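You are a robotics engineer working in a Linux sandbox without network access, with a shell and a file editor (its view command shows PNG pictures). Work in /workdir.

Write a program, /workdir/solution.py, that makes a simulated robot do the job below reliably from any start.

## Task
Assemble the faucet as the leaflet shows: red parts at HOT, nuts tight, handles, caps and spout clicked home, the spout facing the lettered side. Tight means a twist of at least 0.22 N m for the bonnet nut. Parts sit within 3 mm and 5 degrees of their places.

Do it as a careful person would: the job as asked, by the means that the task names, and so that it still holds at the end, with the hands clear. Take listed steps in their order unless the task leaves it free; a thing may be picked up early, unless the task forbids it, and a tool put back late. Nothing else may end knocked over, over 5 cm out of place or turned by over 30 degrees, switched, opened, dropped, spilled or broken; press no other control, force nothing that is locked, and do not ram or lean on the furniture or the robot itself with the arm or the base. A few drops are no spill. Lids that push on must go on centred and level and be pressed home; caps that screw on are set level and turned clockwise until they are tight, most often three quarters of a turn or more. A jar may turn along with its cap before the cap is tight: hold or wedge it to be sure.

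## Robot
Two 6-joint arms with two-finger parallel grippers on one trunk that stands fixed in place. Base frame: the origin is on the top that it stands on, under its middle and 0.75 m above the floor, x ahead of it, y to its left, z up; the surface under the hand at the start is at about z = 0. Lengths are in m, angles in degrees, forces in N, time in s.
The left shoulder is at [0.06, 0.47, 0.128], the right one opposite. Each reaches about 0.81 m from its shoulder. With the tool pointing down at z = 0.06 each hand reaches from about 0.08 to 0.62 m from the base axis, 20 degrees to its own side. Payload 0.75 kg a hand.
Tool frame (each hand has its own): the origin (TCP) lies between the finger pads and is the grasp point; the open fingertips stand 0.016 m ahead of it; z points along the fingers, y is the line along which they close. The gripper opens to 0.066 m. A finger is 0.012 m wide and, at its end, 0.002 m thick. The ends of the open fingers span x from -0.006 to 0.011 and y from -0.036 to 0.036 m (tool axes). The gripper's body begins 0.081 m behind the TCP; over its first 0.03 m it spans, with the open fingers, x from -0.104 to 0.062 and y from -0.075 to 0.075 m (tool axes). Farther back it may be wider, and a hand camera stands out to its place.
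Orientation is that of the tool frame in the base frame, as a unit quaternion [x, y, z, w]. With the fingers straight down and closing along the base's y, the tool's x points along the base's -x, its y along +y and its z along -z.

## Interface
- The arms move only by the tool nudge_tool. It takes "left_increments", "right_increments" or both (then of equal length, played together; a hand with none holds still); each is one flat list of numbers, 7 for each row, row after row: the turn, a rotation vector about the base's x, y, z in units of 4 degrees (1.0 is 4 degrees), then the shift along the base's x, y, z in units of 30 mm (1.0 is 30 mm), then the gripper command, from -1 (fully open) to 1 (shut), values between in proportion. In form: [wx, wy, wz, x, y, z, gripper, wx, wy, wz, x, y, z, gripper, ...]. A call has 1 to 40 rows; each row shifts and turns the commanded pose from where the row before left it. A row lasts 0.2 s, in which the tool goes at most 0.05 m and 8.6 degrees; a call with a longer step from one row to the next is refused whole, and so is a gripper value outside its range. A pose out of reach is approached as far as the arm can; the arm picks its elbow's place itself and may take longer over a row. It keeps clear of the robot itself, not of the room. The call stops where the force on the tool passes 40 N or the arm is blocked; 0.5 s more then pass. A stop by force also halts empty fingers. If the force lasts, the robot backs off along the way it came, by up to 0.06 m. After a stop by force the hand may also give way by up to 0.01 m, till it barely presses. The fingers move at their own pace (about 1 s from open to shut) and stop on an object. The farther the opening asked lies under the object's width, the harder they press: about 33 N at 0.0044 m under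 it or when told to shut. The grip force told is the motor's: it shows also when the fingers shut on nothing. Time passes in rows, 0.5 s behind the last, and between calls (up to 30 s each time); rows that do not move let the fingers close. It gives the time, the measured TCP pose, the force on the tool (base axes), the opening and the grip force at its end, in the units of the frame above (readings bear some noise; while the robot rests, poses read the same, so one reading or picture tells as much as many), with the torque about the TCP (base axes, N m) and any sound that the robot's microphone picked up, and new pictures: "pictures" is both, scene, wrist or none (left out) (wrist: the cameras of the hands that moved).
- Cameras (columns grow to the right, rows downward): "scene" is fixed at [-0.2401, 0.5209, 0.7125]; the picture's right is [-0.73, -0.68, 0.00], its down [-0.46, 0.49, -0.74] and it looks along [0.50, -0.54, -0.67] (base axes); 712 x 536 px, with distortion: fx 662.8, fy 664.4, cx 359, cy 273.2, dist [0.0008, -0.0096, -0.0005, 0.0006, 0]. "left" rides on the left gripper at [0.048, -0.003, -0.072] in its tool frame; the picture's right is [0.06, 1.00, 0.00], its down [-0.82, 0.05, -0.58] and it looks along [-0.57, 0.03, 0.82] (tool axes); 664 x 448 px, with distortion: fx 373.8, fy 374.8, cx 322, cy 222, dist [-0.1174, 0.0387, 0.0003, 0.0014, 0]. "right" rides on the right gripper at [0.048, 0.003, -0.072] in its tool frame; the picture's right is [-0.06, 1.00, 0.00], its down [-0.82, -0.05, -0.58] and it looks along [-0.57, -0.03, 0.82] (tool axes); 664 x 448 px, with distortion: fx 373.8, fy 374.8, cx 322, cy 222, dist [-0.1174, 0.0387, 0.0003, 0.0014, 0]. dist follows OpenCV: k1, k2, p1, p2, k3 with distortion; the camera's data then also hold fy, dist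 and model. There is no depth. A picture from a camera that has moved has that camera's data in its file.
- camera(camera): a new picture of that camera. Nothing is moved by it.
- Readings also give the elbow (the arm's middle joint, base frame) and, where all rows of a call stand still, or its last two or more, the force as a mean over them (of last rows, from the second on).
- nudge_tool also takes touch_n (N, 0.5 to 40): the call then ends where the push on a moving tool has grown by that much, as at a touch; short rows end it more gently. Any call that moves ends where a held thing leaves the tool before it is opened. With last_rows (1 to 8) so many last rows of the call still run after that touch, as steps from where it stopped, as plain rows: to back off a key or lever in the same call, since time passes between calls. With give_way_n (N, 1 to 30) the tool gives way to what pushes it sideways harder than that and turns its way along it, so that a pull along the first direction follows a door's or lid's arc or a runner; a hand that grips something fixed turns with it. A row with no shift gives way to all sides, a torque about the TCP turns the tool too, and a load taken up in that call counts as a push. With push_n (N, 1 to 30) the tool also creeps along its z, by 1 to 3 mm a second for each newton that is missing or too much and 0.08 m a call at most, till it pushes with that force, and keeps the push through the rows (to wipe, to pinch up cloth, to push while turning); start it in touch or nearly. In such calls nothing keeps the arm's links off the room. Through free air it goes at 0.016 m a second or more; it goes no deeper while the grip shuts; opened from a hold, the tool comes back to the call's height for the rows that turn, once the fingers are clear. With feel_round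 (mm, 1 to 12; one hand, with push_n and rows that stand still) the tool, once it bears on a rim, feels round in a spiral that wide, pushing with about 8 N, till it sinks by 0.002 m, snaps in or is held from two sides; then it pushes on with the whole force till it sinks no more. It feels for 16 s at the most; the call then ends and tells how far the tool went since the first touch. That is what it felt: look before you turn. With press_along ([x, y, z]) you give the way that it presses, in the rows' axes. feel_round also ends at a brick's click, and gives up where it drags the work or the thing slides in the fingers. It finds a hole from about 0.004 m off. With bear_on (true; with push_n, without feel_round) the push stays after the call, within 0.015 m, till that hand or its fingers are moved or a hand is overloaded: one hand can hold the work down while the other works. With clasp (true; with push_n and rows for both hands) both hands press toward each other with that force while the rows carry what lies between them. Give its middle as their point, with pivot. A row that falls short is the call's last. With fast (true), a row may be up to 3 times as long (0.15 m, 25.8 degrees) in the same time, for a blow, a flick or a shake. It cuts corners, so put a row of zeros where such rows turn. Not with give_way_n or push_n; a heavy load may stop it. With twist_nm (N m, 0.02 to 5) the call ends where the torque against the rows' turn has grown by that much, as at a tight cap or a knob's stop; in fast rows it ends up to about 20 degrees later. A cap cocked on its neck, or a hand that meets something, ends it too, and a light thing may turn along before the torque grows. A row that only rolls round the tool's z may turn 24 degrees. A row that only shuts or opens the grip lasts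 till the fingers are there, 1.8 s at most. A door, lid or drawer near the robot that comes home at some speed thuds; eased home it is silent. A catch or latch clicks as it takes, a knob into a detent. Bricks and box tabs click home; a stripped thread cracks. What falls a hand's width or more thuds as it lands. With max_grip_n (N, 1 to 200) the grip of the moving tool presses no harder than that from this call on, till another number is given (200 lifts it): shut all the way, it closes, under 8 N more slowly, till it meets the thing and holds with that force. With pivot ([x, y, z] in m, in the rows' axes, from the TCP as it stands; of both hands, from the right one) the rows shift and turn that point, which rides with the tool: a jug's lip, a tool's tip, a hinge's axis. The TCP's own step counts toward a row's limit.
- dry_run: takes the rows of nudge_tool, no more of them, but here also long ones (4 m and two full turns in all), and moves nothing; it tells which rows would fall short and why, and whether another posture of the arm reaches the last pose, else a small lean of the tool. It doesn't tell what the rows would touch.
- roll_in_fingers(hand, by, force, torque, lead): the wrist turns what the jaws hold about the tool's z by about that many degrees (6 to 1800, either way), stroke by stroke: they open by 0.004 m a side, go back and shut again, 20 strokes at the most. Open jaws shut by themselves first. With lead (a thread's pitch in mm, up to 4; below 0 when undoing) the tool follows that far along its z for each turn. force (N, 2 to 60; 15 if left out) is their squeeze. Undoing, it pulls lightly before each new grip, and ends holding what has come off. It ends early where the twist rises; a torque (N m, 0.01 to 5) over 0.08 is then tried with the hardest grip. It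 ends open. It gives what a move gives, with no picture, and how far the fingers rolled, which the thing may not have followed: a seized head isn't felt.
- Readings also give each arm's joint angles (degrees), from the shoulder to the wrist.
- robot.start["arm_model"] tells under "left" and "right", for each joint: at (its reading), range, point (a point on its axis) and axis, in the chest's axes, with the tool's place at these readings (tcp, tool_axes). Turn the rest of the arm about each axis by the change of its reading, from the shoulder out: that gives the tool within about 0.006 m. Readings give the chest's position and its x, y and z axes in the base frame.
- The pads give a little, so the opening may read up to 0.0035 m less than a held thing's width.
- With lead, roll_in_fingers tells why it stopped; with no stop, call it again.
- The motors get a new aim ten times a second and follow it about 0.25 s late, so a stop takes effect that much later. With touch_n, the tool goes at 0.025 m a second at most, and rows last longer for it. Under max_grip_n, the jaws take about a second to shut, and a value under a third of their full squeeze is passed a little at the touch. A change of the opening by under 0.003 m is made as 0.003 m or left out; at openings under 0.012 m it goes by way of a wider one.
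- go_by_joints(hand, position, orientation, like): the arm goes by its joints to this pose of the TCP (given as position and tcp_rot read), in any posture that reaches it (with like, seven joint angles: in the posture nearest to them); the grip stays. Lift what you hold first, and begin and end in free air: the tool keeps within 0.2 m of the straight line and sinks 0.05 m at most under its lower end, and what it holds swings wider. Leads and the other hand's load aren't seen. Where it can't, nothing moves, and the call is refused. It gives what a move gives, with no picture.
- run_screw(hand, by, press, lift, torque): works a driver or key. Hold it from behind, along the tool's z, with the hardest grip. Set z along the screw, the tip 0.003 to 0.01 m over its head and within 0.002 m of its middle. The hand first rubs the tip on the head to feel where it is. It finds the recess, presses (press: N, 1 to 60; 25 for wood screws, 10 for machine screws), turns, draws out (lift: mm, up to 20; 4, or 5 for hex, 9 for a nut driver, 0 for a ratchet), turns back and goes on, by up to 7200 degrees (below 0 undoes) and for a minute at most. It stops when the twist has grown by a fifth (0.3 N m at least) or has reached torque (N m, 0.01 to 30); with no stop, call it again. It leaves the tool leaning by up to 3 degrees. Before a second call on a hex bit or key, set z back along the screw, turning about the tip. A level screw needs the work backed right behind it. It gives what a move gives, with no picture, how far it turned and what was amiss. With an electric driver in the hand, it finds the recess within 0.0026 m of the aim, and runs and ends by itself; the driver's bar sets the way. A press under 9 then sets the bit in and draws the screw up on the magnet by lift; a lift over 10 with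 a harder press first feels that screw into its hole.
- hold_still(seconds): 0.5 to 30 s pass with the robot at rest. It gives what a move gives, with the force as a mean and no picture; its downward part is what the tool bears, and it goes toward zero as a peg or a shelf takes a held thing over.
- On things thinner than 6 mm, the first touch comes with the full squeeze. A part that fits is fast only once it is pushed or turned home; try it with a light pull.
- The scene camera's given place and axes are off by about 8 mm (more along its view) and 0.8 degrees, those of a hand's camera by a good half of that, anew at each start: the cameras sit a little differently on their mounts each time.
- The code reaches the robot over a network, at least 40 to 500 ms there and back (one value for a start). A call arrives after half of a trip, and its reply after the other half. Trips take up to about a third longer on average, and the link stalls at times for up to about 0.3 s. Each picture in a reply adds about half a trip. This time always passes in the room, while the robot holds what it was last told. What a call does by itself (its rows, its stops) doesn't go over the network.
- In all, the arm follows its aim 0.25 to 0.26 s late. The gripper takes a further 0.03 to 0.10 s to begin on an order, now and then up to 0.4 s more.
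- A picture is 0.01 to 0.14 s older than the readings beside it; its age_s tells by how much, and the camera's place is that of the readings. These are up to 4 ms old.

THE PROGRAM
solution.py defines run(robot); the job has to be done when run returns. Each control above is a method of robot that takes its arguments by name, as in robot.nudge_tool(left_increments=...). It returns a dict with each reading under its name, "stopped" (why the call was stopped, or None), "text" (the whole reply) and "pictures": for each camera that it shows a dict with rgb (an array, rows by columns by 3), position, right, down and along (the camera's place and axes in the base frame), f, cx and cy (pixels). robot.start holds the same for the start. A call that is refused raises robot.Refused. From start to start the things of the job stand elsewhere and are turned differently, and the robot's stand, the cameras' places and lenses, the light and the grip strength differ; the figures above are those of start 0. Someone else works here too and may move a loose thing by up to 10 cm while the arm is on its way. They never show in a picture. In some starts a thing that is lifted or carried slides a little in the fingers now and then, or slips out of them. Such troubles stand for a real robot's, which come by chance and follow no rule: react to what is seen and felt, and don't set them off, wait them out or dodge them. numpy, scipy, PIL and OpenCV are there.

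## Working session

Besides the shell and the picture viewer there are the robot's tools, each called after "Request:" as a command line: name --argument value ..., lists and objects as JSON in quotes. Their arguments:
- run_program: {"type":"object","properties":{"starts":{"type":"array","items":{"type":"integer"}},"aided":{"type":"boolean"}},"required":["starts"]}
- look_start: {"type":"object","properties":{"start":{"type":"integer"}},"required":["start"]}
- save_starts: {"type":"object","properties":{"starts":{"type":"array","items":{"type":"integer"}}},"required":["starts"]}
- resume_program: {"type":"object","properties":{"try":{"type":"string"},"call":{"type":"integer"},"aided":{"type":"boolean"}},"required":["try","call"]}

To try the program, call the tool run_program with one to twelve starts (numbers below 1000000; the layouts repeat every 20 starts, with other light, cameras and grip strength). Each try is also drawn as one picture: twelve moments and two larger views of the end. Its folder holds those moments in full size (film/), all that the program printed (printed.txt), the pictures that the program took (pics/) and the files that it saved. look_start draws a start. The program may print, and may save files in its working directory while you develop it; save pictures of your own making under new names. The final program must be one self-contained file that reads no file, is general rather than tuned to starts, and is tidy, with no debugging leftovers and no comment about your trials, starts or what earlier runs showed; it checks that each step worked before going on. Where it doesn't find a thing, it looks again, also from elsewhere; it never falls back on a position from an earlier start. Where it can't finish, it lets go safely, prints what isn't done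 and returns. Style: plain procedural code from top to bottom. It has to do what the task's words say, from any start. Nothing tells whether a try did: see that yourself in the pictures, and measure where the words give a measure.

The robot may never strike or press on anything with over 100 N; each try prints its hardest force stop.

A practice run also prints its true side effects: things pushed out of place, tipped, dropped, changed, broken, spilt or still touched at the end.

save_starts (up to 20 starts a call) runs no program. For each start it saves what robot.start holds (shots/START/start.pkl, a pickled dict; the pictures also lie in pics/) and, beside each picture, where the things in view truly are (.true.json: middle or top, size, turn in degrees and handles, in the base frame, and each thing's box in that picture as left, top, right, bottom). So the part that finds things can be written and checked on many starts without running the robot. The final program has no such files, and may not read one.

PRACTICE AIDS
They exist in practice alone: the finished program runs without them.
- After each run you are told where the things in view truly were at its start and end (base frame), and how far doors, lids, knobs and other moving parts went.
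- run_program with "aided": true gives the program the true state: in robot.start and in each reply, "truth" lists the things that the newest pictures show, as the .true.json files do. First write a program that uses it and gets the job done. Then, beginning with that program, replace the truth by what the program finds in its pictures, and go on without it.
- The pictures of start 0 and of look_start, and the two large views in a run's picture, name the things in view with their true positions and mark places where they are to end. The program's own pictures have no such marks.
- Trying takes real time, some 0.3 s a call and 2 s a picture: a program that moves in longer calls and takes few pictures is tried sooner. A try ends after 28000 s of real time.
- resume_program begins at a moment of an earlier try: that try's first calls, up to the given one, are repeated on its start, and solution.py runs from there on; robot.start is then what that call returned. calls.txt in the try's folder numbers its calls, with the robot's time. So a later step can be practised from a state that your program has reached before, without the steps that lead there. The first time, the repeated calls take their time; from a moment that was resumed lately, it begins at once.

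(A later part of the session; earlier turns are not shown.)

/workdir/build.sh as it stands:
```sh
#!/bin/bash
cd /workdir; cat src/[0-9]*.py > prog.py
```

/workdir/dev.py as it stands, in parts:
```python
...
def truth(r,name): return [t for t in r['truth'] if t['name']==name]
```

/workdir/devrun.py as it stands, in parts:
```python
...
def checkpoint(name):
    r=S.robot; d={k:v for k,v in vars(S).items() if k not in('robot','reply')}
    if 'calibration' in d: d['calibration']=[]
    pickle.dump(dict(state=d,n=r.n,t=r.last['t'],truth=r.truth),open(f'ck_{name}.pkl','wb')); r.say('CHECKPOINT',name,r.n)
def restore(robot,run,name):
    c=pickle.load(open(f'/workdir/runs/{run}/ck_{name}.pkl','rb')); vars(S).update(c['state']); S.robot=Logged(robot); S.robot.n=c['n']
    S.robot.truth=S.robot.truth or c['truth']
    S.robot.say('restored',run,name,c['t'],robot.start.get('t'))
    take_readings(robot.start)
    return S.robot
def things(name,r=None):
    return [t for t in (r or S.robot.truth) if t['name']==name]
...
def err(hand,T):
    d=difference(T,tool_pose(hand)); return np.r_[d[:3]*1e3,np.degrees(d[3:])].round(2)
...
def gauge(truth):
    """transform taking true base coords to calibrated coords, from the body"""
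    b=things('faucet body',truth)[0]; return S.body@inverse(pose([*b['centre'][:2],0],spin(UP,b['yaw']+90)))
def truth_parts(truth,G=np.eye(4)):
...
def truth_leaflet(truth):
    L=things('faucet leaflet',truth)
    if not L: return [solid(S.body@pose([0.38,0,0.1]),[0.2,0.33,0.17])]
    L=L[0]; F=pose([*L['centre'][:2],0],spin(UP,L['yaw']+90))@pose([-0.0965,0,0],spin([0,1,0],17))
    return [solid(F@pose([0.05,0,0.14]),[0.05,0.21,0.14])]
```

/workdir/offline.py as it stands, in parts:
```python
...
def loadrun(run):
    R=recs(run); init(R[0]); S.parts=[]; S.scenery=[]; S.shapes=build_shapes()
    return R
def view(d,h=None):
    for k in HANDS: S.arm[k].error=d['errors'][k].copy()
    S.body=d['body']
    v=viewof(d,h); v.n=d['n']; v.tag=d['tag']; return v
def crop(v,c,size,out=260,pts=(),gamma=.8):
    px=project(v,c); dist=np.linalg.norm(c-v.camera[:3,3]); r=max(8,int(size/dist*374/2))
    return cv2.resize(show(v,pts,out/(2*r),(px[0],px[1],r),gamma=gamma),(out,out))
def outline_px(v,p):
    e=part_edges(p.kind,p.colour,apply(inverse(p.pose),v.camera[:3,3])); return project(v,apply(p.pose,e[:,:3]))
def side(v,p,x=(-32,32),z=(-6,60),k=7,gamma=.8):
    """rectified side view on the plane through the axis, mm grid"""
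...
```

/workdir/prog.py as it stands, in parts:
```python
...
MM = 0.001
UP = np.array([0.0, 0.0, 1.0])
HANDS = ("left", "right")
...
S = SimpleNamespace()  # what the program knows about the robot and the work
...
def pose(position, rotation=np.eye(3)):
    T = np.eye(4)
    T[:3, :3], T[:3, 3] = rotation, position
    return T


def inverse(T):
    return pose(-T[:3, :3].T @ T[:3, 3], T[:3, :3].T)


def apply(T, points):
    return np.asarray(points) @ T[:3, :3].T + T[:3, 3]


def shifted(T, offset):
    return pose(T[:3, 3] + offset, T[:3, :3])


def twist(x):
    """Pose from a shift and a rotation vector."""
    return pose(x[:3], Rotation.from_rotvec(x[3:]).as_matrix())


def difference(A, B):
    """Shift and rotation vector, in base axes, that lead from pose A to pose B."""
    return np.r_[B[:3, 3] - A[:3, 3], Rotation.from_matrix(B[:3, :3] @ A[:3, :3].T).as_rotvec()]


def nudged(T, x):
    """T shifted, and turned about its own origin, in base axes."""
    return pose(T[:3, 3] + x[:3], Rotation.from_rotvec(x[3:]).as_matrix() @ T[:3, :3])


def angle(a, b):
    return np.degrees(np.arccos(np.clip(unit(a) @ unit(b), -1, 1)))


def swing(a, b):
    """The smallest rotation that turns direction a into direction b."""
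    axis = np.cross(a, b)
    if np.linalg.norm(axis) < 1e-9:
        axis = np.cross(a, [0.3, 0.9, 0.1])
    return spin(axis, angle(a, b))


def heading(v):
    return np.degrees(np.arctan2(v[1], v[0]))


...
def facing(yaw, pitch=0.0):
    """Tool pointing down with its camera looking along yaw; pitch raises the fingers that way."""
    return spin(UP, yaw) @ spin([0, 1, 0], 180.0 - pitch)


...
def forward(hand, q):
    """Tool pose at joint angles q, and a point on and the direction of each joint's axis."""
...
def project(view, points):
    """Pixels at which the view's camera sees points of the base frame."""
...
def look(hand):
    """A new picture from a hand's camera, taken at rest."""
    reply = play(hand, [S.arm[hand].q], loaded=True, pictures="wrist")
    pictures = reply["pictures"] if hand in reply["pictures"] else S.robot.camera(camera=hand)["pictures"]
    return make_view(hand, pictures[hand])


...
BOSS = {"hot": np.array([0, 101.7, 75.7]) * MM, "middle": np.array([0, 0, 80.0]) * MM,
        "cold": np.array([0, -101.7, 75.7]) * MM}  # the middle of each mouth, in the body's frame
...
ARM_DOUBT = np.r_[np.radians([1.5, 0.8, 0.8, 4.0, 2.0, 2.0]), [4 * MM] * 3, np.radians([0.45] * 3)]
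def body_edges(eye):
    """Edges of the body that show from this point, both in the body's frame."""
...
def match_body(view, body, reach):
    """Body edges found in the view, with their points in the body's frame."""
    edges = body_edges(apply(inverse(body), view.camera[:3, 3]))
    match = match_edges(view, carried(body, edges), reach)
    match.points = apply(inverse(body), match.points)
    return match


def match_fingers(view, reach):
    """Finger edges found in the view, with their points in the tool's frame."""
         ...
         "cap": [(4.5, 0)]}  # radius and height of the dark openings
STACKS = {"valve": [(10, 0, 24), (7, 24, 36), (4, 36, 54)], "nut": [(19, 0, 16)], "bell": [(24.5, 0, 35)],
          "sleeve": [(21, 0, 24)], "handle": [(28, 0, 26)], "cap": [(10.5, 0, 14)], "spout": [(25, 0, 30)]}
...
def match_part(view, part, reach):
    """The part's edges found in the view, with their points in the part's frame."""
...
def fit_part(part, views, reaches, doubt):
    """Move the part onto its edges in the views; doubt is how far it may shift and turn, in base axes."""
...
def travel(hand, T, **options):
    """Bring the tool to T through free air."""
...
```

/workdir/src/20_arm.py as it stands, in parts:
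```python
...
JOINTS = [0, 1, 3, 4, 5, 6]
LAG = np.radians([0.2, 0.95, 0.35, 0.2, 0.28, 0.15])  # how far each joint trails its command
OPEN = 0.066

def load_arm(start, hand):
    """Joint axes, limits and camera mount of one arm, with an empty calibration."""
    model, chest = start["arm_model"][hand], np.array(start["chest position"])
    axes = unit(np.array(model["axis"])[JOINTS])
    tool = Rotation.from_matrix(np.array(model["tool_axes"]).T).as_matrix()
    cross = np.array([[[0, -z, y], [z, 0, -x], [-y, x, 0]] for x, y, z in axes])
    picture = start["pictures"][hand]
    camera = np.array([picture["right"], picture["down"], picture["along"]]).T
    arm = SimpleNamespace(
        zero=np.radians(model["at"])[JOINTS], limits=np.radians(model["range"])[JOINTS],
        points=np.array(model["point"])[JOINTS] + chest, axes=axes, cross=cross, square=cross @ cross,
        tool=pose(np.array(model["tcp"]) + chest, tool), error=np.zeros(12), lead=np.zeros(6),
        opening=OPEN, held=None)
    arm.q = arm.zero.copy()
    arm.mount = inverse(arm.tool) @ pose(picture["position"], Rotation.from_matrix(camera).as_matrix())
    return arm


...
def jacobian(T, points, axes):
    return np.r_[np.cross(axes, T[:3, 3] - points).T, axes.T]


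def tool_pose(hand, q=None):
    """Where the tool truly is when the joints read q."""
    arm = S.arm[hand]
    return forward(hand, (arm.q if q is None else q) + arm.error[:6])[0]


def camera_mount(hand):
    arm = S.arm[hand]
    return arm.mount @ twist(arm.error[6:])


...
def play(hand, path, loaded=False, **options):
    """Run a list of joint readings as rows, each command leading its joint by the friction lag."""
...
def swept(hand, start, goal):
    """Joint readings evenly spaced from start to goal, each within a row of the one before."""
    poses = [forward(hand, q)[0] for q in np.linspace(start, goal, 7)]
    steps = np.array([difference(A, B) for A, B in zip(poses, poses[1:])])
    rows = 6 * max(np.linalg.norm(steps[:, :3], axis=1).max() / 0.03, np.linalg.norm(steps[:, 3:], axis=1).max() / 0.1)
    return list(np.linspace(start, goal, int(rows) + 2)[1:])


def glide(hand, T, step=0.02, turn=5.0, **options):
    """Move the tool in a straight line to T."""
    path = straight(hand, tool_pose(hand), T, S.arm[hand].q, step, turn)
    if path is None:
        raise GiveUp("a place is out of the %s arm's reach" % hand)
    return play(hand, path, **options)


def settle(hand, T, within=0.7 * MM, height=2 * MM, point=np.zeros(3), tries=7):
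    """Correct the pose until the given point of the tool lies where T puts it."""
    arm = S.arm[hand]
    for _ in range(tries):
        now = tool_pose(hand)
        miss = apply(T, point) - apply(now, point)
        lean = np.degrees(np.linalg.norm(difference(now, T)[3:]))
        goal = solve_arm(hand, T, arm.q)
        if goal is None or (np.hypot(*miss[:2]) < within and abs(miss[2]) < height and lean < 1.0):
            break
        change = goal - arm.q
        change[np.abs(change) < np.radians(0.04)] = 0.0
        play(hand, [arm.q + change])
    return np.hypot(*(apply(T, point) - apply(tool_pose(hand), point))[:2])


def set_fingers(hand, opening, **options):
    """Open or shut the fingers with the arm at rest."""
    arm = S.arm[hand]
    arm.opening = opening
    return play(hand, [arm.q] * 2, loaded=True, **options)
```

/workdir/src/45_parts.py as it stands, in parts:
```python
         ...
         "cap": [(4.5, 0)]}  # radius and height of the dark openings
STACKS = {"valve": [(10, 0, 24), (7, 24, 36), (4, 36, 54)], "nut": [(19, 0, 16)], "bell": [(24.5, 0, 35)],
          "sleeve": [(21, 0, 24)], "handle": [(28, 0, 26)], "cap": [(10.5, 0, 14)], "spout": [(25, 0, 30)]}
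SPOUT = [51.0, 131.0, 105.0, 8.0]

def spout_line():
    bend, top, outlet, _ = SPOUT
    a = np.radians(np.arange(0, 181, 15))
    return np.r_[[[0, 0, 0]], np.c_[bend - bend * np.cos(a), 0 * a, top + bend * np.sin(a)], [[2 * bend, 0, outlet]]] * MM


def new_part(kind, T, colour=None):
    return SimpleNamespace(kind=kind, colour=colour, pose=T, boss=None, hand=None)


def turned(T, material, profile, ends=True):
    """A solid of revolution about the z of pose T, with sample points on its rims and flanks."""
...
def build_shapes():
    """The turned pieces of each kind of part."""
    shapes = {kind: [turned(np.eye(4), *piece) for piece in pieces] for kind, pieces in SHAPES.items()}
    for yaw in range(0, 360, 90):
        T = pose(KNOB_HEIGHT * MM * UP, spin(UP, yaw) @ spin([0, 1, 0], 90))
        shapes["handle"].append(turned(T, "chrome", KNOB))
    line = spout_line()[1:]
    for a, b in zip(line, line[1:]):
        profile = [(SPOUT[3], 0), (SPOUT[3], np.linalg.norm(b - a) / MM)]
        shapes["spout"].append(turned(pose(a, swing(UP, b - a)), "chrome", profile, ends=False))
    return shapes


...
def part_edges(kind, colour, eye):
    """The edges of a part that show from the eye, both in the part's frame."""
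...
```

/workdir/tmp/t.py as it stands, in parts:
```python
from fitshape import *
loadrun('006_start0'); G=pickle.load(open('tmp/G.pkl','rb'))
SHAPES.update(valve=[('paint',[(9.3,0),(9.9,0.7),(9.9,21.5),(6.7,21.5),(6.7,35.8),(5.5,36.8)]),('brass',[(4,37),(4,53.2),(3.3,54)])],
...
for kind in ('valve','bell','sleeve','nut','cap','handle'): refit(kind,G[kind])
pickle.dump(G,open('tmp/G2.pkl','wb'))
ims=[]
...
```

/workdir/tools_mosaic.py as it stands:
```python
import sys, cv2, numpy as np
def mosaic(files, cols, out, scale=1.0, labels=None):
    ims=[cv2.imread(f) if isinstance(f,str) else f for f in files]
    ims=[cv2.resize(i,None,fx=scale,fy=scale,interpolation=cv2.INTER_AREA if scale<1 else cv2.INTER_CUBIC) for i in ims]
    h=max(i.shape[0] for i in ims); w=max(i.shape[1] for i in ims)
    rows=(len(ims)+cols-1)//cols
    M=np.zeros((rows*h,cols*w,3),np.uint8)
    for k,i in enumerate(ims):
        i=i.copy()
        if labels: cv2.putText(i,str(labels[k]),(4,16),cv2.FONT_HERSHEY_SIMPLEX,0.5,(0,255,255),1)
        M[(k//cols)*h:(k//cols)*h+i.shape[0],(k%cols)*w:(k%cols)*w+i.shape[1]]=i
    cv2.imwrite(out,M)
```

View /workdir/tmp/a.png

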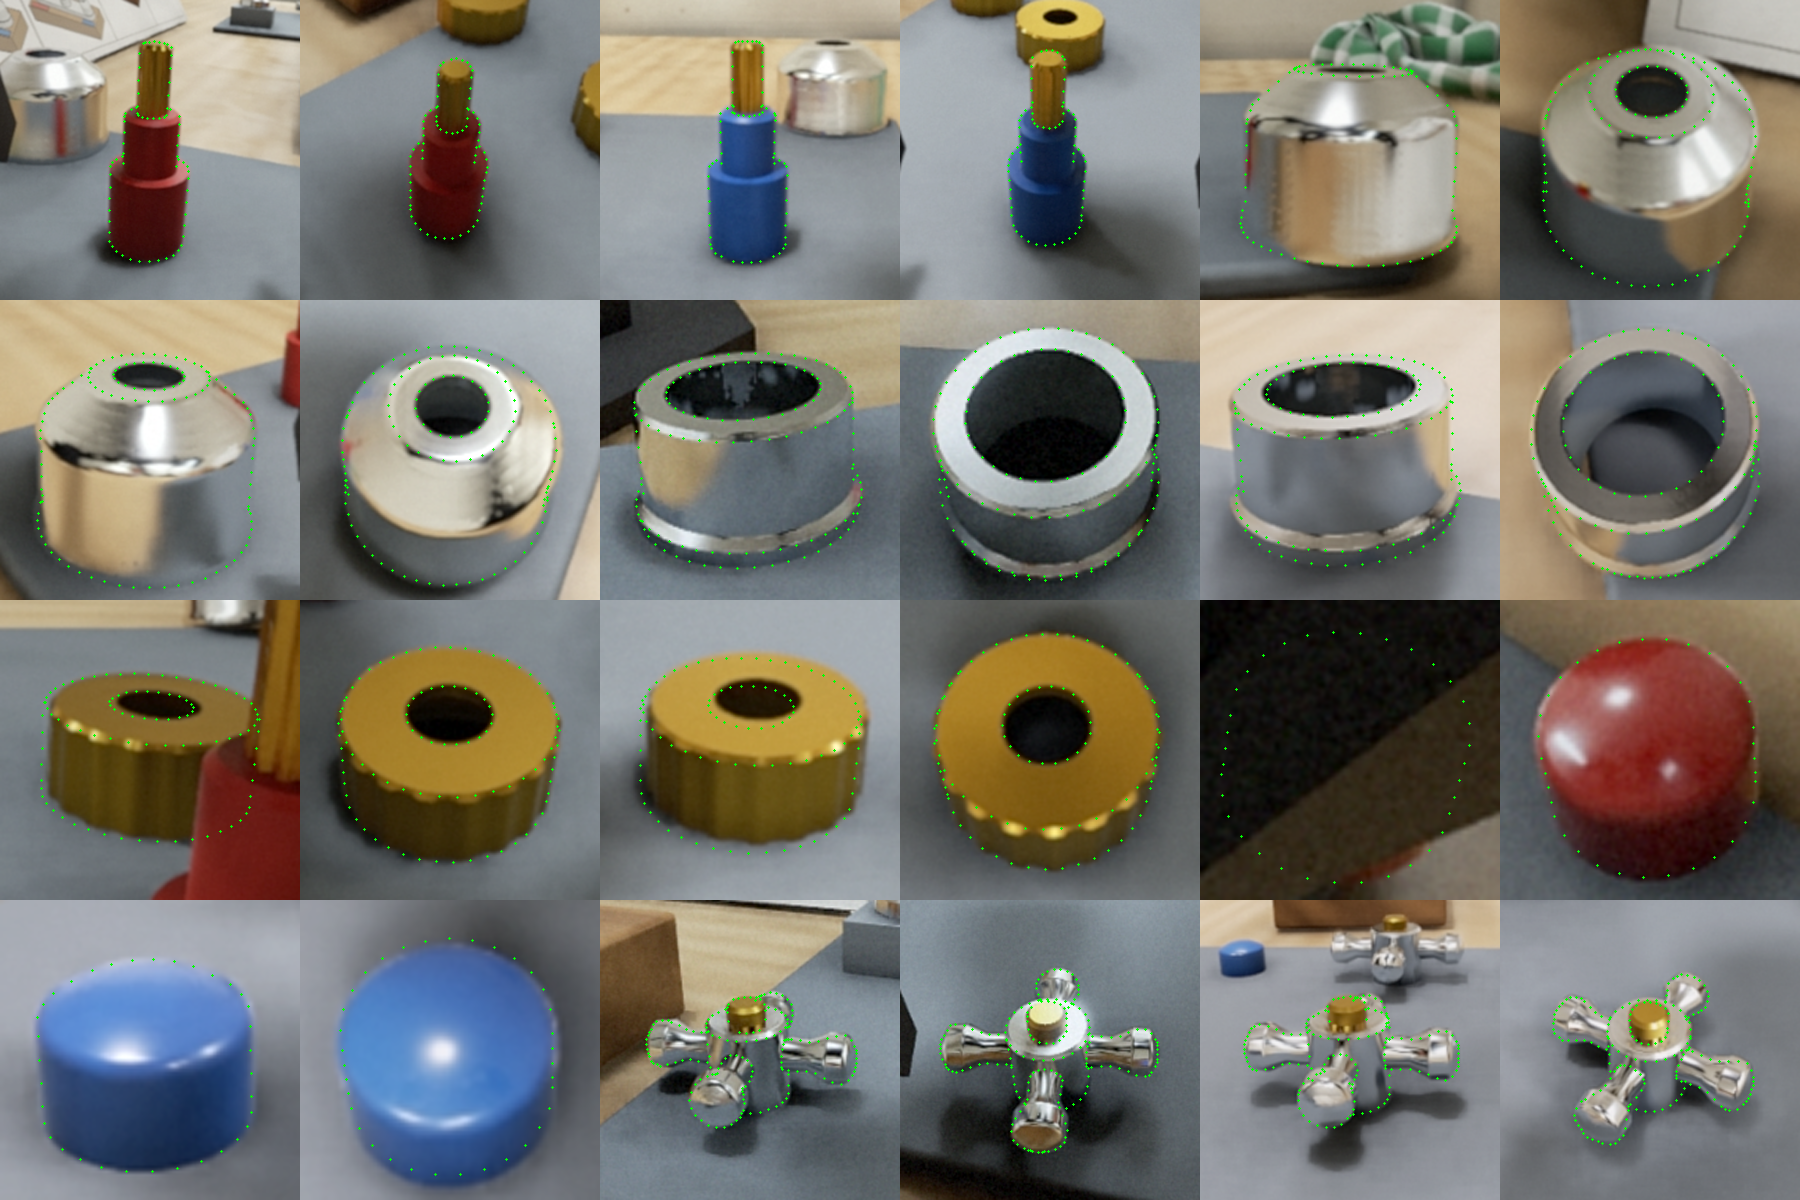

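View /workdir/tmp/b.png

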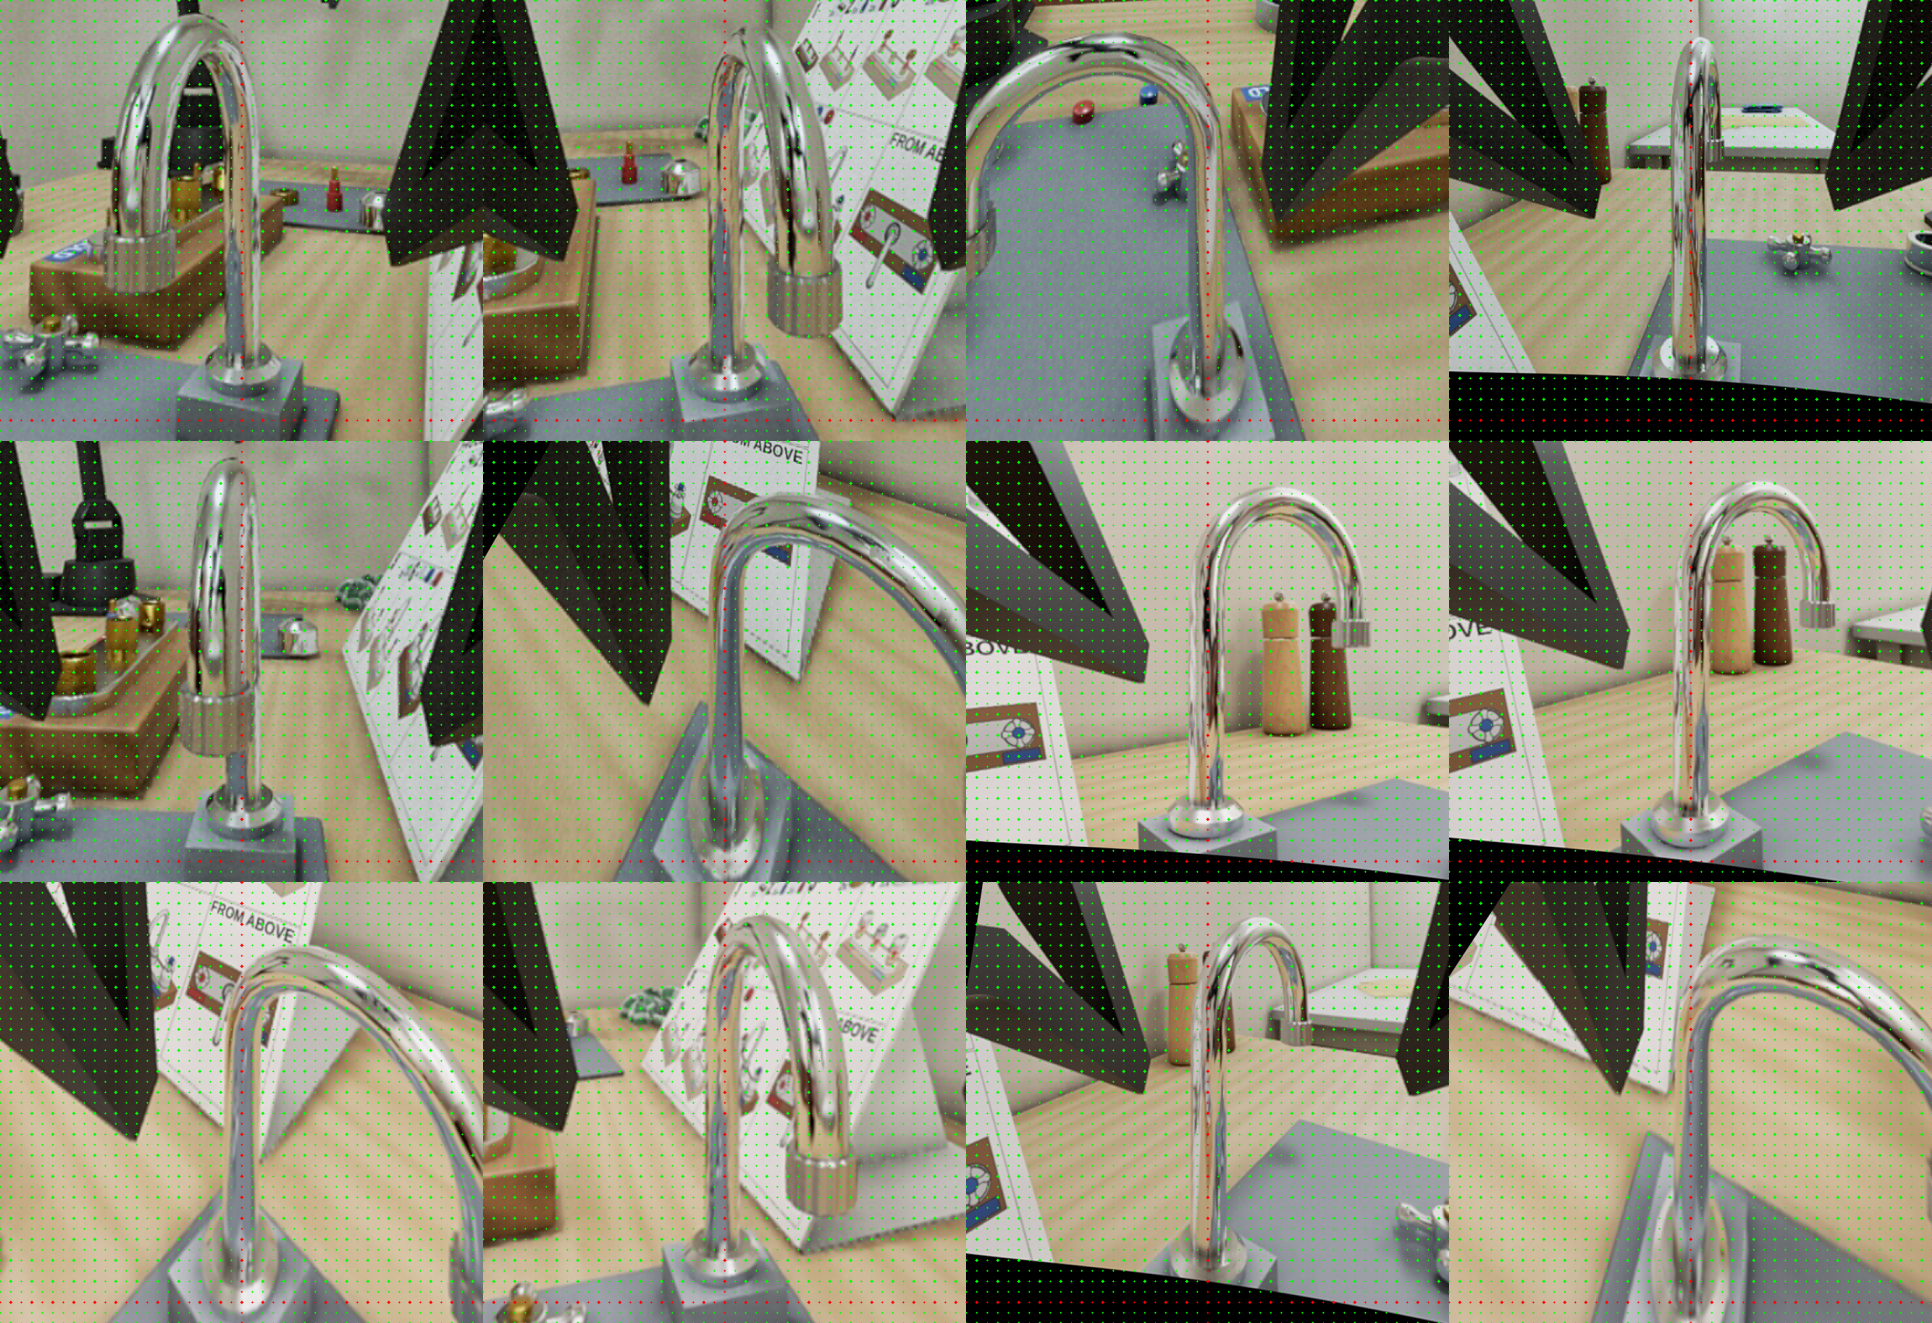

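```bash
cd /workdir; python3 - <<'EOF'
import re
s=open('src/45_parts.py').read()
a=s.index('KNOB = '); b=s.index('STACKS = ')
s=s[:a]+'''KNOB = [(4, 10), (3.7, 17), (6.1, 23.6), (5.9, 25.8), (2.9, 27.8)]
KNOB_HEIGHT = 12.3
SHAPES = {  # turned pieces: material, then (radius, height) from the foot up; a third number marks a crease
    "valve": [("paint", [(8.9, 0), (9.9, 0.9), (9.9, 21.8), (6.7, 21.8), (6.7, 35.8), (5.9, 36.6)]),
              ("brass", [(3.7, 36.6), (3.7, 53.1), (3.1, 53.8)])],
    "nut": [("brass", [(18.7, 0), (18.7, 15.3), (18.2, 16, 1)])],
    "bell": [("chrome", [(24.6, 0), (24.5, 2), (23.6, 3.5), (23.4, 23), (22.2, 26.8), (12.9, 35, 1)])],
    "sleeve": [("chrome", [(21.2, 0), (21.4, 3, 1), (20.2, 4), (20.2, 23, 1), (19.5, 24)])],
    "handle": [("chrome", [(10, 0), (10.2, 20.4, 1)]), ("brass", [(4.7, 20.4), (4.7, 25.2), (4, 26)])],
    "cap": [("paint", [(10.3, 0), (10.2, 10.6), (7.9, 12.4), (4, 13.7)])],
    "spout": [("brass", [(8.8, 0), (8.8, 21)]), ("chrome", [(18, 21), (18, 25, 1), (11, 30), (8, 30), (8, 131)])]}
HOLES = {"nut": [(7.3, 16), (14.5, 0)], "bell": [(7.5, 35), (22, 0)], "sleeve": [(14.3, 24), (14.5, 0)],
         "cap": [(4.5, 0)]}  # radius and height of the dark openings
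'''+s[b:]
open('src/45_parts.py','w').write(s)
EOF
./build.sh
cat > bundle.py <<'EOF'
from offline import *
import prog,sys
from scipy.optimize import least_squares
def feats(h,q):
    T,p,a=forward(h,q); com=[(0.8,0.5*(p[1]+p[2]),1),(0.5,p[2],1),(0.7,0.5*(p[2]+p[4]),2),(0.35,p[4],3),(0.8,apply(T,[-0.012,0,-0.11]),5)]
    tau=np.zeros(6)
    for m,c,last in com:
        for i in range(last+1): tau[i]+=np.cross(a[i],c-p[i])@[0,0,-9.81*m]
    return tau
def gather(run,G):
    R=loadrun(run); obs=[]; last=R[-1]
    for d in R:
        if d['tag'] or 'errors' not in d or d['n']<4: continue
        d=dict(d,errors=last['errors'],body=last['body']); v=view(d); m=match_body(v,S.body,3); v.tau=feats(v.hand,v.q); v.dirn=np.zeros(6)
        if len(m.points)>70: obs.append((v,m,-1)); obs.append((v,match_fingers(v,3),-2))
    parts=[p for k in G if k!='spout' for p in G[k] if np.allclose(S.arm[p.views[0].hand].error,last['errors'][p.views[0].hand]) and any(np.allclose(p.truth['centre'],t['centre']) for t in R[0]['truth'] if 'centre' in t)]
    for i,p in enumerate(parts):
        for v in p.views:
            T=p.pose; fit_part(p,[v],(6,4,3),[.003,.003,.003,.002,.002,.02]); m=match_part(v,p,2); p.pose=T; v.tau=feats(v.hand,v.q)
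            if len(m.points)>25: obs.append((v,m,i))
    return obs,parts
def solve(obs,parts,mode,hand):
    obs=[o for o in obs if o[0].hand==hand]; ids=sorted({o[2] for o in obs if o[2]>=0}); e0=S.arm[hand].error.copy(); B=S.body
    nx=12+3+3*len(ids)+12
    def f(x,rep=False):
        out=[]; e=e0+x[:12]; ex=x[-12:]; per=[]
        for v,m,i in obs:
            dq=np.zeros(6)
            if 'c' in mode: dq+=ex[:6]*v.tau
            if 'b' in mode: dq+=ex[6:]*np.tanh(v.tau/0.03)
            tool=forward(hand,v.q+e[:6]+dq)[0]; v.camera=tool@S.arm[hand].mount@twist(e[6:])
            if i==-2: F=tool
            elif i==-1: F=nudged(B,np.r_[x[12:14],0,0,0,x[14]])
            else:
                k=15+3*ids.index(i); F=nudged(parts[i].pose,np.r_[x[k:k+2],0.008-parts[i].pose[2,3],0,0,x[k+2]])
            r=((project(v,apply(F,m.points))-m.pixels)*m.normals).sum(1); out.append(np.sign(r)*np.sqrt(m.weight*np.log1p((r/1.5)**2))*1.5); per.append(np.median(np.abs(r)))
        if rep: return np.array(per)
        return np.r_[np.concatenate(out),(e/ARM_DOUBT),x[12:-12]/0.05,ex/0.02]
    s=least_squares(f,np.zeros(nx),x_scale=0.001,max_nfev=15); per=f(s.x,True); isp=np.array([o[2]>=0 for o in obs])
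    print(hand,mode.ljust(3),'cost',round(s.cost),'part med',per[isp].mean().round(2),per[isp].max().round(2),'err',np.degrees(e0+s.x[:12])[:6].round(1),'c',np.degrees(s.x[-11:-6]).round(2),'b',np.degrees(s.x[-5:]).round(2))
G=pickle.load(open('tmp/G2.pkl','rb'))
for run in ('006_start0','006_start6'):
    obs,parts=gather(run,G); print(run,len(obs),len(parts))
    for hand in HANDS:
        print('   was',np.degrees(S.arm[hand].error[:6]).round(1))
        for mode in ('','c','b','cb'): solve(obs,parts,mode,hand)
EOF
python3 bundle.py
```

```text
006_start0 47 8
   was [-1.5 -0.1 -0.1  1.8  0.5 -0.6]
left     cost 527 part med 0.61 0.87 err [-2.5 -0.1 -0.   1.9  0.5  0.1] c [0. 0. 0. 0. 0.] b [0. 0. 0. 0. 0.]
left c   cost 525 part med 0.61 0.88 err [-2.5 -0.2 -0.   1.9  0.5  0.1] c [ 0.    0.02  0.01 -0.03 -0.12] b [0. 0. 0. 0. 0.]
left b   cost 517 part med 0.6 0.95 err [-2.7 -0.   0.   1.9  0.5  0.1] c [-0.  0.  0.  0.  0.] b [-0.09  0.01  0.01 -0.03 -0.28]
left cb  cost 509 part med 0.59 0.82 err [-2.6 -0.1  0.   1.9  0.5  0.1] c [ 0.01  0.02  0.01  0.18 -0.01] b [-0.15 -0.02  0.02 -0.05 -0.23]
   was [-1.8 -0.3  0.1  3.3  0.  -2.9]
right     cost 864 part med 0.76 1.2 err [-0.5 -0.2  0.1  3.3  0.1 -2. ] c [0. 0. 0. 0. 0.] b [0. 0. 0. 0. 0.]
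right c   cost 844 part med 0.73 1.05 err [-0.5 -0.3  0.4  3.3  0.1 -2.1] c [ 0.01 -0.07 -0.24  0.07  0.02] b [0. 0. 0. 0. 0.]
right b   cost 861 part med 0.75 1.2 err [-0.5 -0.1  0.   3.3  0.1 -2. ] c [ 0.  0.  0. -0. -0.] b [-0.16  0.09 -0.02 -0.01 -0.01]
right cb  cost 844 part med 0.74 1.05 err [-0.5 -0.1  0.1  3.3  0.1 -2.1] c [ 0.01 -0.07 -0.24  0.08  0.  ] b [-0.23  0.29  0.   -0.    0.  ]
006_start6 54 10
   was [-1.2 -0.2  0.2  4.1 -0.3 -0.4]
left     cost 782 part med 0.65 1.63 err [ 1.4 -0.1  0.2  4.3  0.1 -0.9] c [0. 0. 0. 0. 0.] b [0. 0. 0. 0. 0.]
left c   cost 715 part med 0.55 1.52 err [ 0.2 -0.4  0.5  4.3 -0.1 -0.8] c [ 0.02 -0.04  0.01 -0.15  0.06] b [0. 0. 0. 0. 0.]
left b   cost 746 part med 0.59 1.56 err [ 0.5 -0.   0.1  4.3  0.  -0.8] c [ 0. -0. -0.  0.  0.] b [-0.11  0.17  0.02 -0.06 -0.12]
left cb  cost 706 part med 0.54 1.46 err [ 2.  -0.1  0.2  4.3 -0.1 -0.9] c [ 0.02 -0.04 -0.15 -0.15 -0.01] b [-0.3   0.38  0.04 -0.01 -0.15]
   was [ 1.8  0.7  0.  -6.2 -0.8  1. ]
right     cost 1753 part med 1.61 4.02 err [-0.   0.6  0.1 -6.  -0.2  1.1] c [0. 0. 0. 0. 0.] b [0. 0. 0. 0. 0.]
right c   cost 999 part med 0.92 2.2 err [ 0.2 -0.6  0.6 -6.1 -0.9  0.8] c [ 0.08  0.09  0.18 -0.76 -1.07] b [0. 0. 0. 0. 0.]
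right b   cost 1428 part med 1.13 1.97 err [-0.4  0.1  0.1 -6.2 -0.3  1.2] c [-0. -0.  0.  0. -0.] b [ 0.28  0.27  0.14 -0.19 -0.48]
right cb  cost 978 part med 0.93 2.33 err [ 0.3 -0.2  0.1 -6.1 -1.   0.8] c [ 0.08  0.15  0.67 -0.83 -0.01] b [-0.45  0.3  -0.08 -0.01 -0.  ]
```

```bash
cd /workdir; python3 - <<'EOF'
s=open('src/45_parts.py').read()
s=s.replace("SPOUT = [51.0, 131.0, 105.0, 8.0]","SPOUT = [50.0, 132.0, 116.0, 8.0]\nAERATOR = [(10.5, 102), (10.5, 116)]")
s=s.replace("""    line = spout_line()[1:]
""","""    shapes["spout"].append(turned(pose([2 * SPOUT[0] * MM, 0, 0]), "chrome", AERATOR))
    line = spout_line()[1:]
""").replace("(8, 30), (8, 131)","(8, 30), (8, 132)").replace('("brass", [(8.8, 0), (8.8, 21)]), ','')
open('src/45_parts.py','w').write(s)
EOF
./build.sh; cat > tmp/t.py <<'EOF'
from offline import *
loadrun('006_start0'); G=pickle.load(open('tmp/G2.pkl','rb'))
ims=[]
for p in G['spout']:
    print(fit_part(p,p.views,(8,5,3,3,2,2),[.01,.01,.01,.05,.05,.2]),p.pose[:3,3]*1e3,angle(p.pose[:3,2],UP),heading(p.pose[:3,0]))
    for v in p.views[:4:3]+p.views[1:2]:
        ims.append(side(v,p,x=(-25,25),z=(5,55),k=6))
        q=new_part('spout',p.pose@pose([0.1,0,0])); ims.append(side(v,q,x=(-25,25),z=(90,140),k=6))
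        ims.append(crop(v,apply(p.pose,[.05,0,.15]),0.13,300,[outline_px(v,p)]))
mosaic(ims,6,'tmp/a.png',1)
EOF
python3 - < tmp/t.py
```

```text
0.527127070867688 [ 389.72 -226.72    9.79] 3.195046751691206 -89.10095863868099
0.43925483465890025 [ 447.62 -220.82    8.37] 2.207399931899596 -92.51243305891505
```

View /workdir/tmp/a.png

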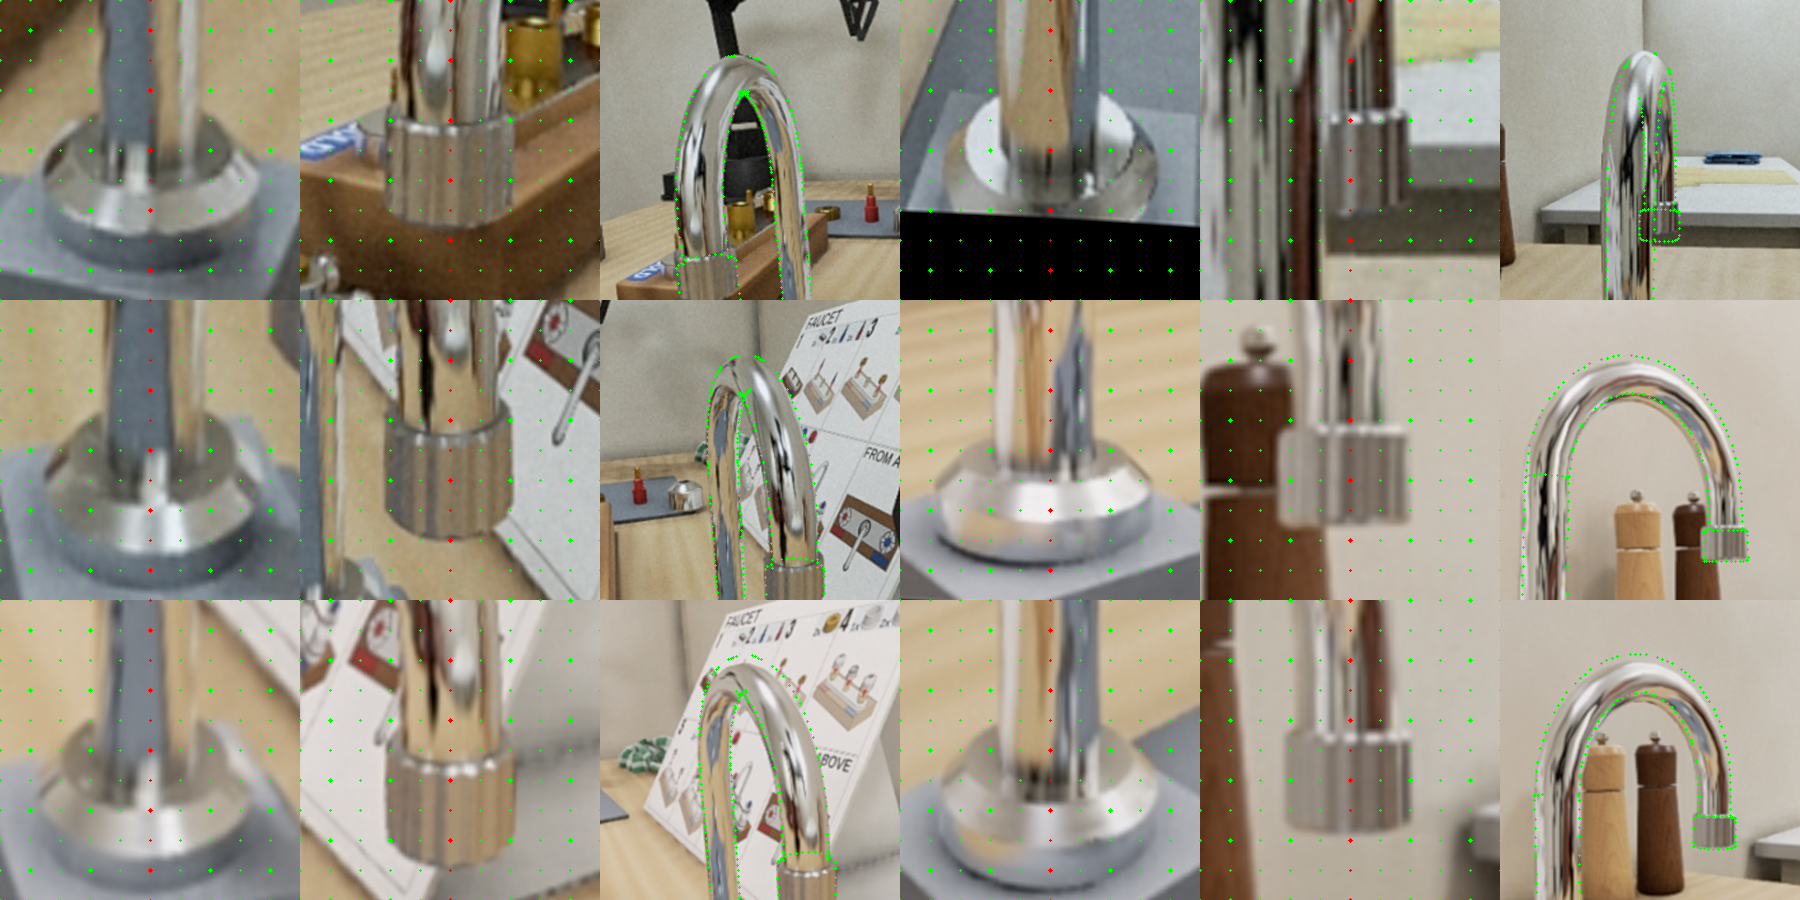

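```bash
cd /workdir; python3 - <<'EOF'
s=open('src/45_parts.py').read()
s=s.replace("[50.0, 132.0, 116.0, 8.0]","[50.0, 131.0, 119.0, 8.0]").replace("[(10.5, 102), (10.5, 116)]","[(10.5, 103.5), (10.5, 119.5)]")
s=s.replace("[(18, 21), (18, 25, 1), (11, 30), (8, 30), (8, 132)]","[(18, 21.5), (18, 27, 1), (14, 31, 1), (8, 31), (8, 131)]")
s=s.replace('''STACKS = {"valve": [(10, 0, 24), (7, 24, 36), (4, 36, 54)]''','''STACKS = {"valve": [(10, 0, 22), (6.7, 22, 37), (4, 37, 54)]''').replace('"spout": [(25, 0, 30)]','"spout": [(18, 0, 31)]')
open('src/45_parts.py','w').write(s)
s=open('src/20_arm.py').read()
s=s.replace("[0.2, 0.95, 0.35, 0.2, 0.28, 0.15]","[0.14, 1.0, 0.33, 0.15, 0.21, 0.14]")
a=s.index('def settle'); b=s.index('def set_fingers')
s=s[:a]+'''def settle(hand, T, within=0.7 * MM, height=1.5 * MM, point=np.zeros(3), tries=10):
    """Correct the pose until the given point of the tool lies where T puts it, sparing the stiff joints."""
    arm = S.arm[hand]
    for _ in range(tries):
        now, joints, axes = forward(hand, arm.q + arm.error[:6])
        miss = difference(now @ pose(point), T @ pose(point))
        if np.hypot(*miss[:2]) < within and abs(miss[2]) < height and np.linalg.norm(miss[3:]) < np.radians(1.2):
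            return True
        scale = 1 / np.array([within, within, 1.5 * height, 0.025, 0.025, 0.025])
        J, miss = jacobian(now @ pose(point), joints, axes) * scale[:, None], miss * scale
        change = np.zeros(6)
        for moving in (slice(None), None):
            if moving is None:
                moving = np.abs(change) > np.radians(0.05)
            A, change = J[:, moving], np.zeros(6)
            change[moving] = np.linalg.solve(A.T @ A + np.diag(EFFORT[moving]), A.T @ miss)
        play(hand, swept(hand, arm.q, arm.q + change))
    return False


'''+s[b:]
s=s.replace("OPEN = 0.066","EFFORT = np.radians([0.7, 0.6, 0.8, 1.5, 1.2, 1.5]) ** -2  # reluctance to use each joint for a fine correction\nOPEN = 0.066")
s=s.replace("        opening=OPEN, held=None)","        opening=OPEN, held=None, grip=np.eye(4))")
s=s.replace("return play(hand, [arm.q] * 2, loaded=True, **options)","return play(hand, [arm.q] * 3, loaded=True, **options)")
open('src/20_arm.py','w').write(s)
EOF
cat > src/70_grasp.py <<'EOF'
# ---------------------------------------------------------------- taking parts

PINCH = np.array([2.0, 0.0, 11.0]) * MM  # the point between the fingertips that meets the part's axis
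HOLD = {"valve": (29.5, 13.4), "nut": (8.0, 37.4), "bell": (13.0, 47.0), "sleeve": (12.0, 40.4),
        "handle": (11.0, 23.0), "cap": (7.0, 20.5)}  # where along its axis a part is held, and its width there


def grip_of(kind, yaw, pitch=0.0):
    """The part's pose in the tool's frame when the tool faces it at this yaw and pitch."""
    return pose(PINCH) @ inverse(pose(HOLD[kind][0] * MM * UP, facing(yaw, pitch)))


def backed(T, distance):
    """Tool pose T drawn back along the fingers."""
    return T @ pose(-distance * UP)


def hide_held(view, hand):
    """A copy of the view in which what the hand holds counts as covered."""
    arm = S.arm[hand]
    eye = apply(inverse(view.tool @ arm.grip), view.camera[:3, 3])
    pixels = project(view, apply(view.tool @ arm.grip, part_edges(arm.held.kind, arm.held.colour, eye)[:, :3]))
    hull = [cv2.convexHull(np.clip(pixels, -2000, 2000).astype(np.int32))]
    view = SimpleNamespace(**vars(view))
    view.covered = cv2.polylines(cv2.fillPoly(view.covered.copy(), hull, 255), hull, True, 255, 9)
    return view


def see_held(hand, view):
    """Measure how the held part sits in the fingers; gives the share of its edges that match."""
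    arm = S.arm[hand]
    inner = SimpleNamespace(**vars(view))
    inner.camera = camera_mount(hand)
    part = new_part(arm.held.kind, arm.grip, arm.held.colour)
    share = fit_part(part, [inner], (14, 9, 5, 3, 3), [3 * MM, 0.3 * MM, 0.7 * MM, 0.02, 0.06, 0.05])
    arm.grip = part.pose
    return share


EOF
./build.sh
cat >> devrun.py <<'EOF'
def ft(hand):
    r=S.reply; return f"F{np.round(r[hand+'_contact_force'],1)} M{np.round(r[hand+'_ft_torque'],2)} w{r[hand+'_grip_width']*1e3:.1f} g{r[hand+'_grip_force']}"
def dpose(A,B):
    d=difference(A,B); return np.r_[d[:3]*1e3,np.degrees(d[3:])].round(2)
def find(kind,colour=None,k=0): return [p for p in S.parts if p.kind==kind and p.colour==colour][k]
def quickpick(hand,part,yaw,opening=None):
    say=S.robot.say; arm=S.arm[hand]
    def tool():
        R=part.pose[:3,:3]; y=yaw-heading(R[:,0])
        if part.kind=='handle': y=45+90*round((y-45)/90)
        return part.pose@inverse(grip_of(part.kind,y))
    arm.opening=opening or min(OPEN,(HOLD[part.kind][1]+22)*MM)
    travel(hand,backed(tool(),0.05)); v=look(hand); T0=part.pose
    s=fit_part(part,[v],(20,14,9,5,3,3),[.01,.01,.0005,.003,.003,.1]); say('pick',part.kind,round(s,2),dpose(T0,part.pose))
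    T=tool(); glide(hand,backed(T,0.02)); settle(hand,backed(T,0.02),1.5*MM,4*MM); glide(hand,backed(T,0.002),0.008); n=S.robot.n; settle(hand,T,1*MM,1*MM); say(' at',S.robot.n-n,err(hand,T),ft(hand))
    set_fingers(hand,0); say(' shut',err(hand,T),ft(hand))
    arm.held=part; part.hand=hand; G=inverse(tool_pose(hand))@part.pose; G[1,3]=0; arm.grip=G
    glide(hand,shifted(T,0.05*UP)); v=look(hand); s=see_held(hand,v); say(' held',round(s,2),dpose(G,arm.grip),ft(hand))
def snap(name,v,pts=(),gamma=.8): cv2.imwrite(name+'.png',show(v,pts,gamma=gamma))
def show(v,pts=(),gamma=1):
    im=(255*cv2.cvtColor(v.lab,cv2.COLOR_Lab2BGR).clip(0,1)**gamma).astype(np.uint8)
    for k,Q in enumerate(pts):
        for u,w in Q:
            if abs(u)<3000 and abs(w)<3000: cv2.circle(im,(int(round(u)),int(round(w))),1,((0,255,0),(255,0,255),(255,255,0))[k%3],-1)
    return im[::-1,::-1].copy()
def outline(v,kind,colour,T): return project(v,apply(T,part_edges(kind,colour,apply(inverse(T),v.camera[:3,3]))[:,:3]))
def held_outline(v,hand):
    a=S.arm[hand]; return outline(v,a.held.kind,a.held.colour,v.tool@a.grip)
def body_outline(v): return project(v,apply(S.body,body_edges(apply(inverse(S.body),v.camera[:3,3]))[:,:3]))
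EOF
cat > solution.py <<'EOF'
import sys; sys.path.insert(0,'/workdir')
from devrun import *
def run(robot):
    r=restore(robot,'006_start0','cal'); S.shapes=build_shapes(); say=r.say
    for a in S.arm.values(): a.grip=np.eye(4)
    T0=pickle.load(open('/workdir/runs/006_start0/rec/0000.pkl','rb'))['truth']
    S.parts=truth_parts(T0,gauge(T0)); S.scenery=truth_leaflet(T0)
    hand='left'; arm=S.arm[hand]; part=find('valve','red')
    quickpick(hand,part,0)
    v=look(hand); snap('a1',v,[held_outline(v,hand)])
    def tool(h):
        return pose(apply(S.body,BOSS['hot']+h*UP),swing((tool_pose(hand)@arm.grip)[:3,2],UP)@(tool_pose(hand)@arm.grip)[:3,:3])@inverse(arm.grip)
    travel(hand,tool(0.03)); v=look(hand); G=arm.grip; say('held',see_held(hand,v),dpose(G,arm.grip)); snap('a2',v,[held_outline(v,hand),body_outline(v)])
    T=tool(0.004); glide(hand,T,0.008); n=r.n; settle(hand,T,0.5*MM,1.5*MM,arm.grip[:3,3]); say('hover',r.n-n,err(hand,T),ft(hand))
    v=look(hand); snap('a3',v,[held_outline(v,hand),body_outline(v)]); checkpoint('hover')
    for k in range(16):
        glide(hand,shifted(T,[0,0,tool_pose(hand)[2,3]-T[2,3]-0.003])); say(k,(apply(inverse(S.body)@tool_pose(hand),arm.grip[:3,3])-BOSS['hot'])*1e3,ft(hand))
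        if S.reply['stopped'] or S.reply['left_contact_force'][2]>20: break
    v=look(hand); snap('a4',v,[held_outline(v,hand),body_outline(v)])
    set_fingers(hand,0.035); part.pose=tool_pose(hand)@arm.grip; arm.held=None; part.hand=None
    glide(hand,shifted(tool_pose(hand),0.05*UP)); v=look(hand); say(fit_part(part,[v],(10,6,4,3),[.001,.001,.01,.02,.02,.1]),(inverse(S.body)@part.pose)[:3,3]*1e3,things('hot valve'))
    snap('a5',v,[outline(v,'valve','red',part.pose)]); checkpoint('valve')
EOF
grep -n "" runs/006_start0/calls.txt | sed -n 28,33p; grep CHECK runs/006_start0/dev.txt
```

```text
28:28 67.1 s nudge_tool
29:29 67.9 s nudge_tool
30:30 74.5 s nudge_tool
31:31 81.4 s nudge_tool
32:32 82.2 s nudge_tool
33:33 86.2 s nudge_tool
[30 t74] CHECKPOINT cal 30
```

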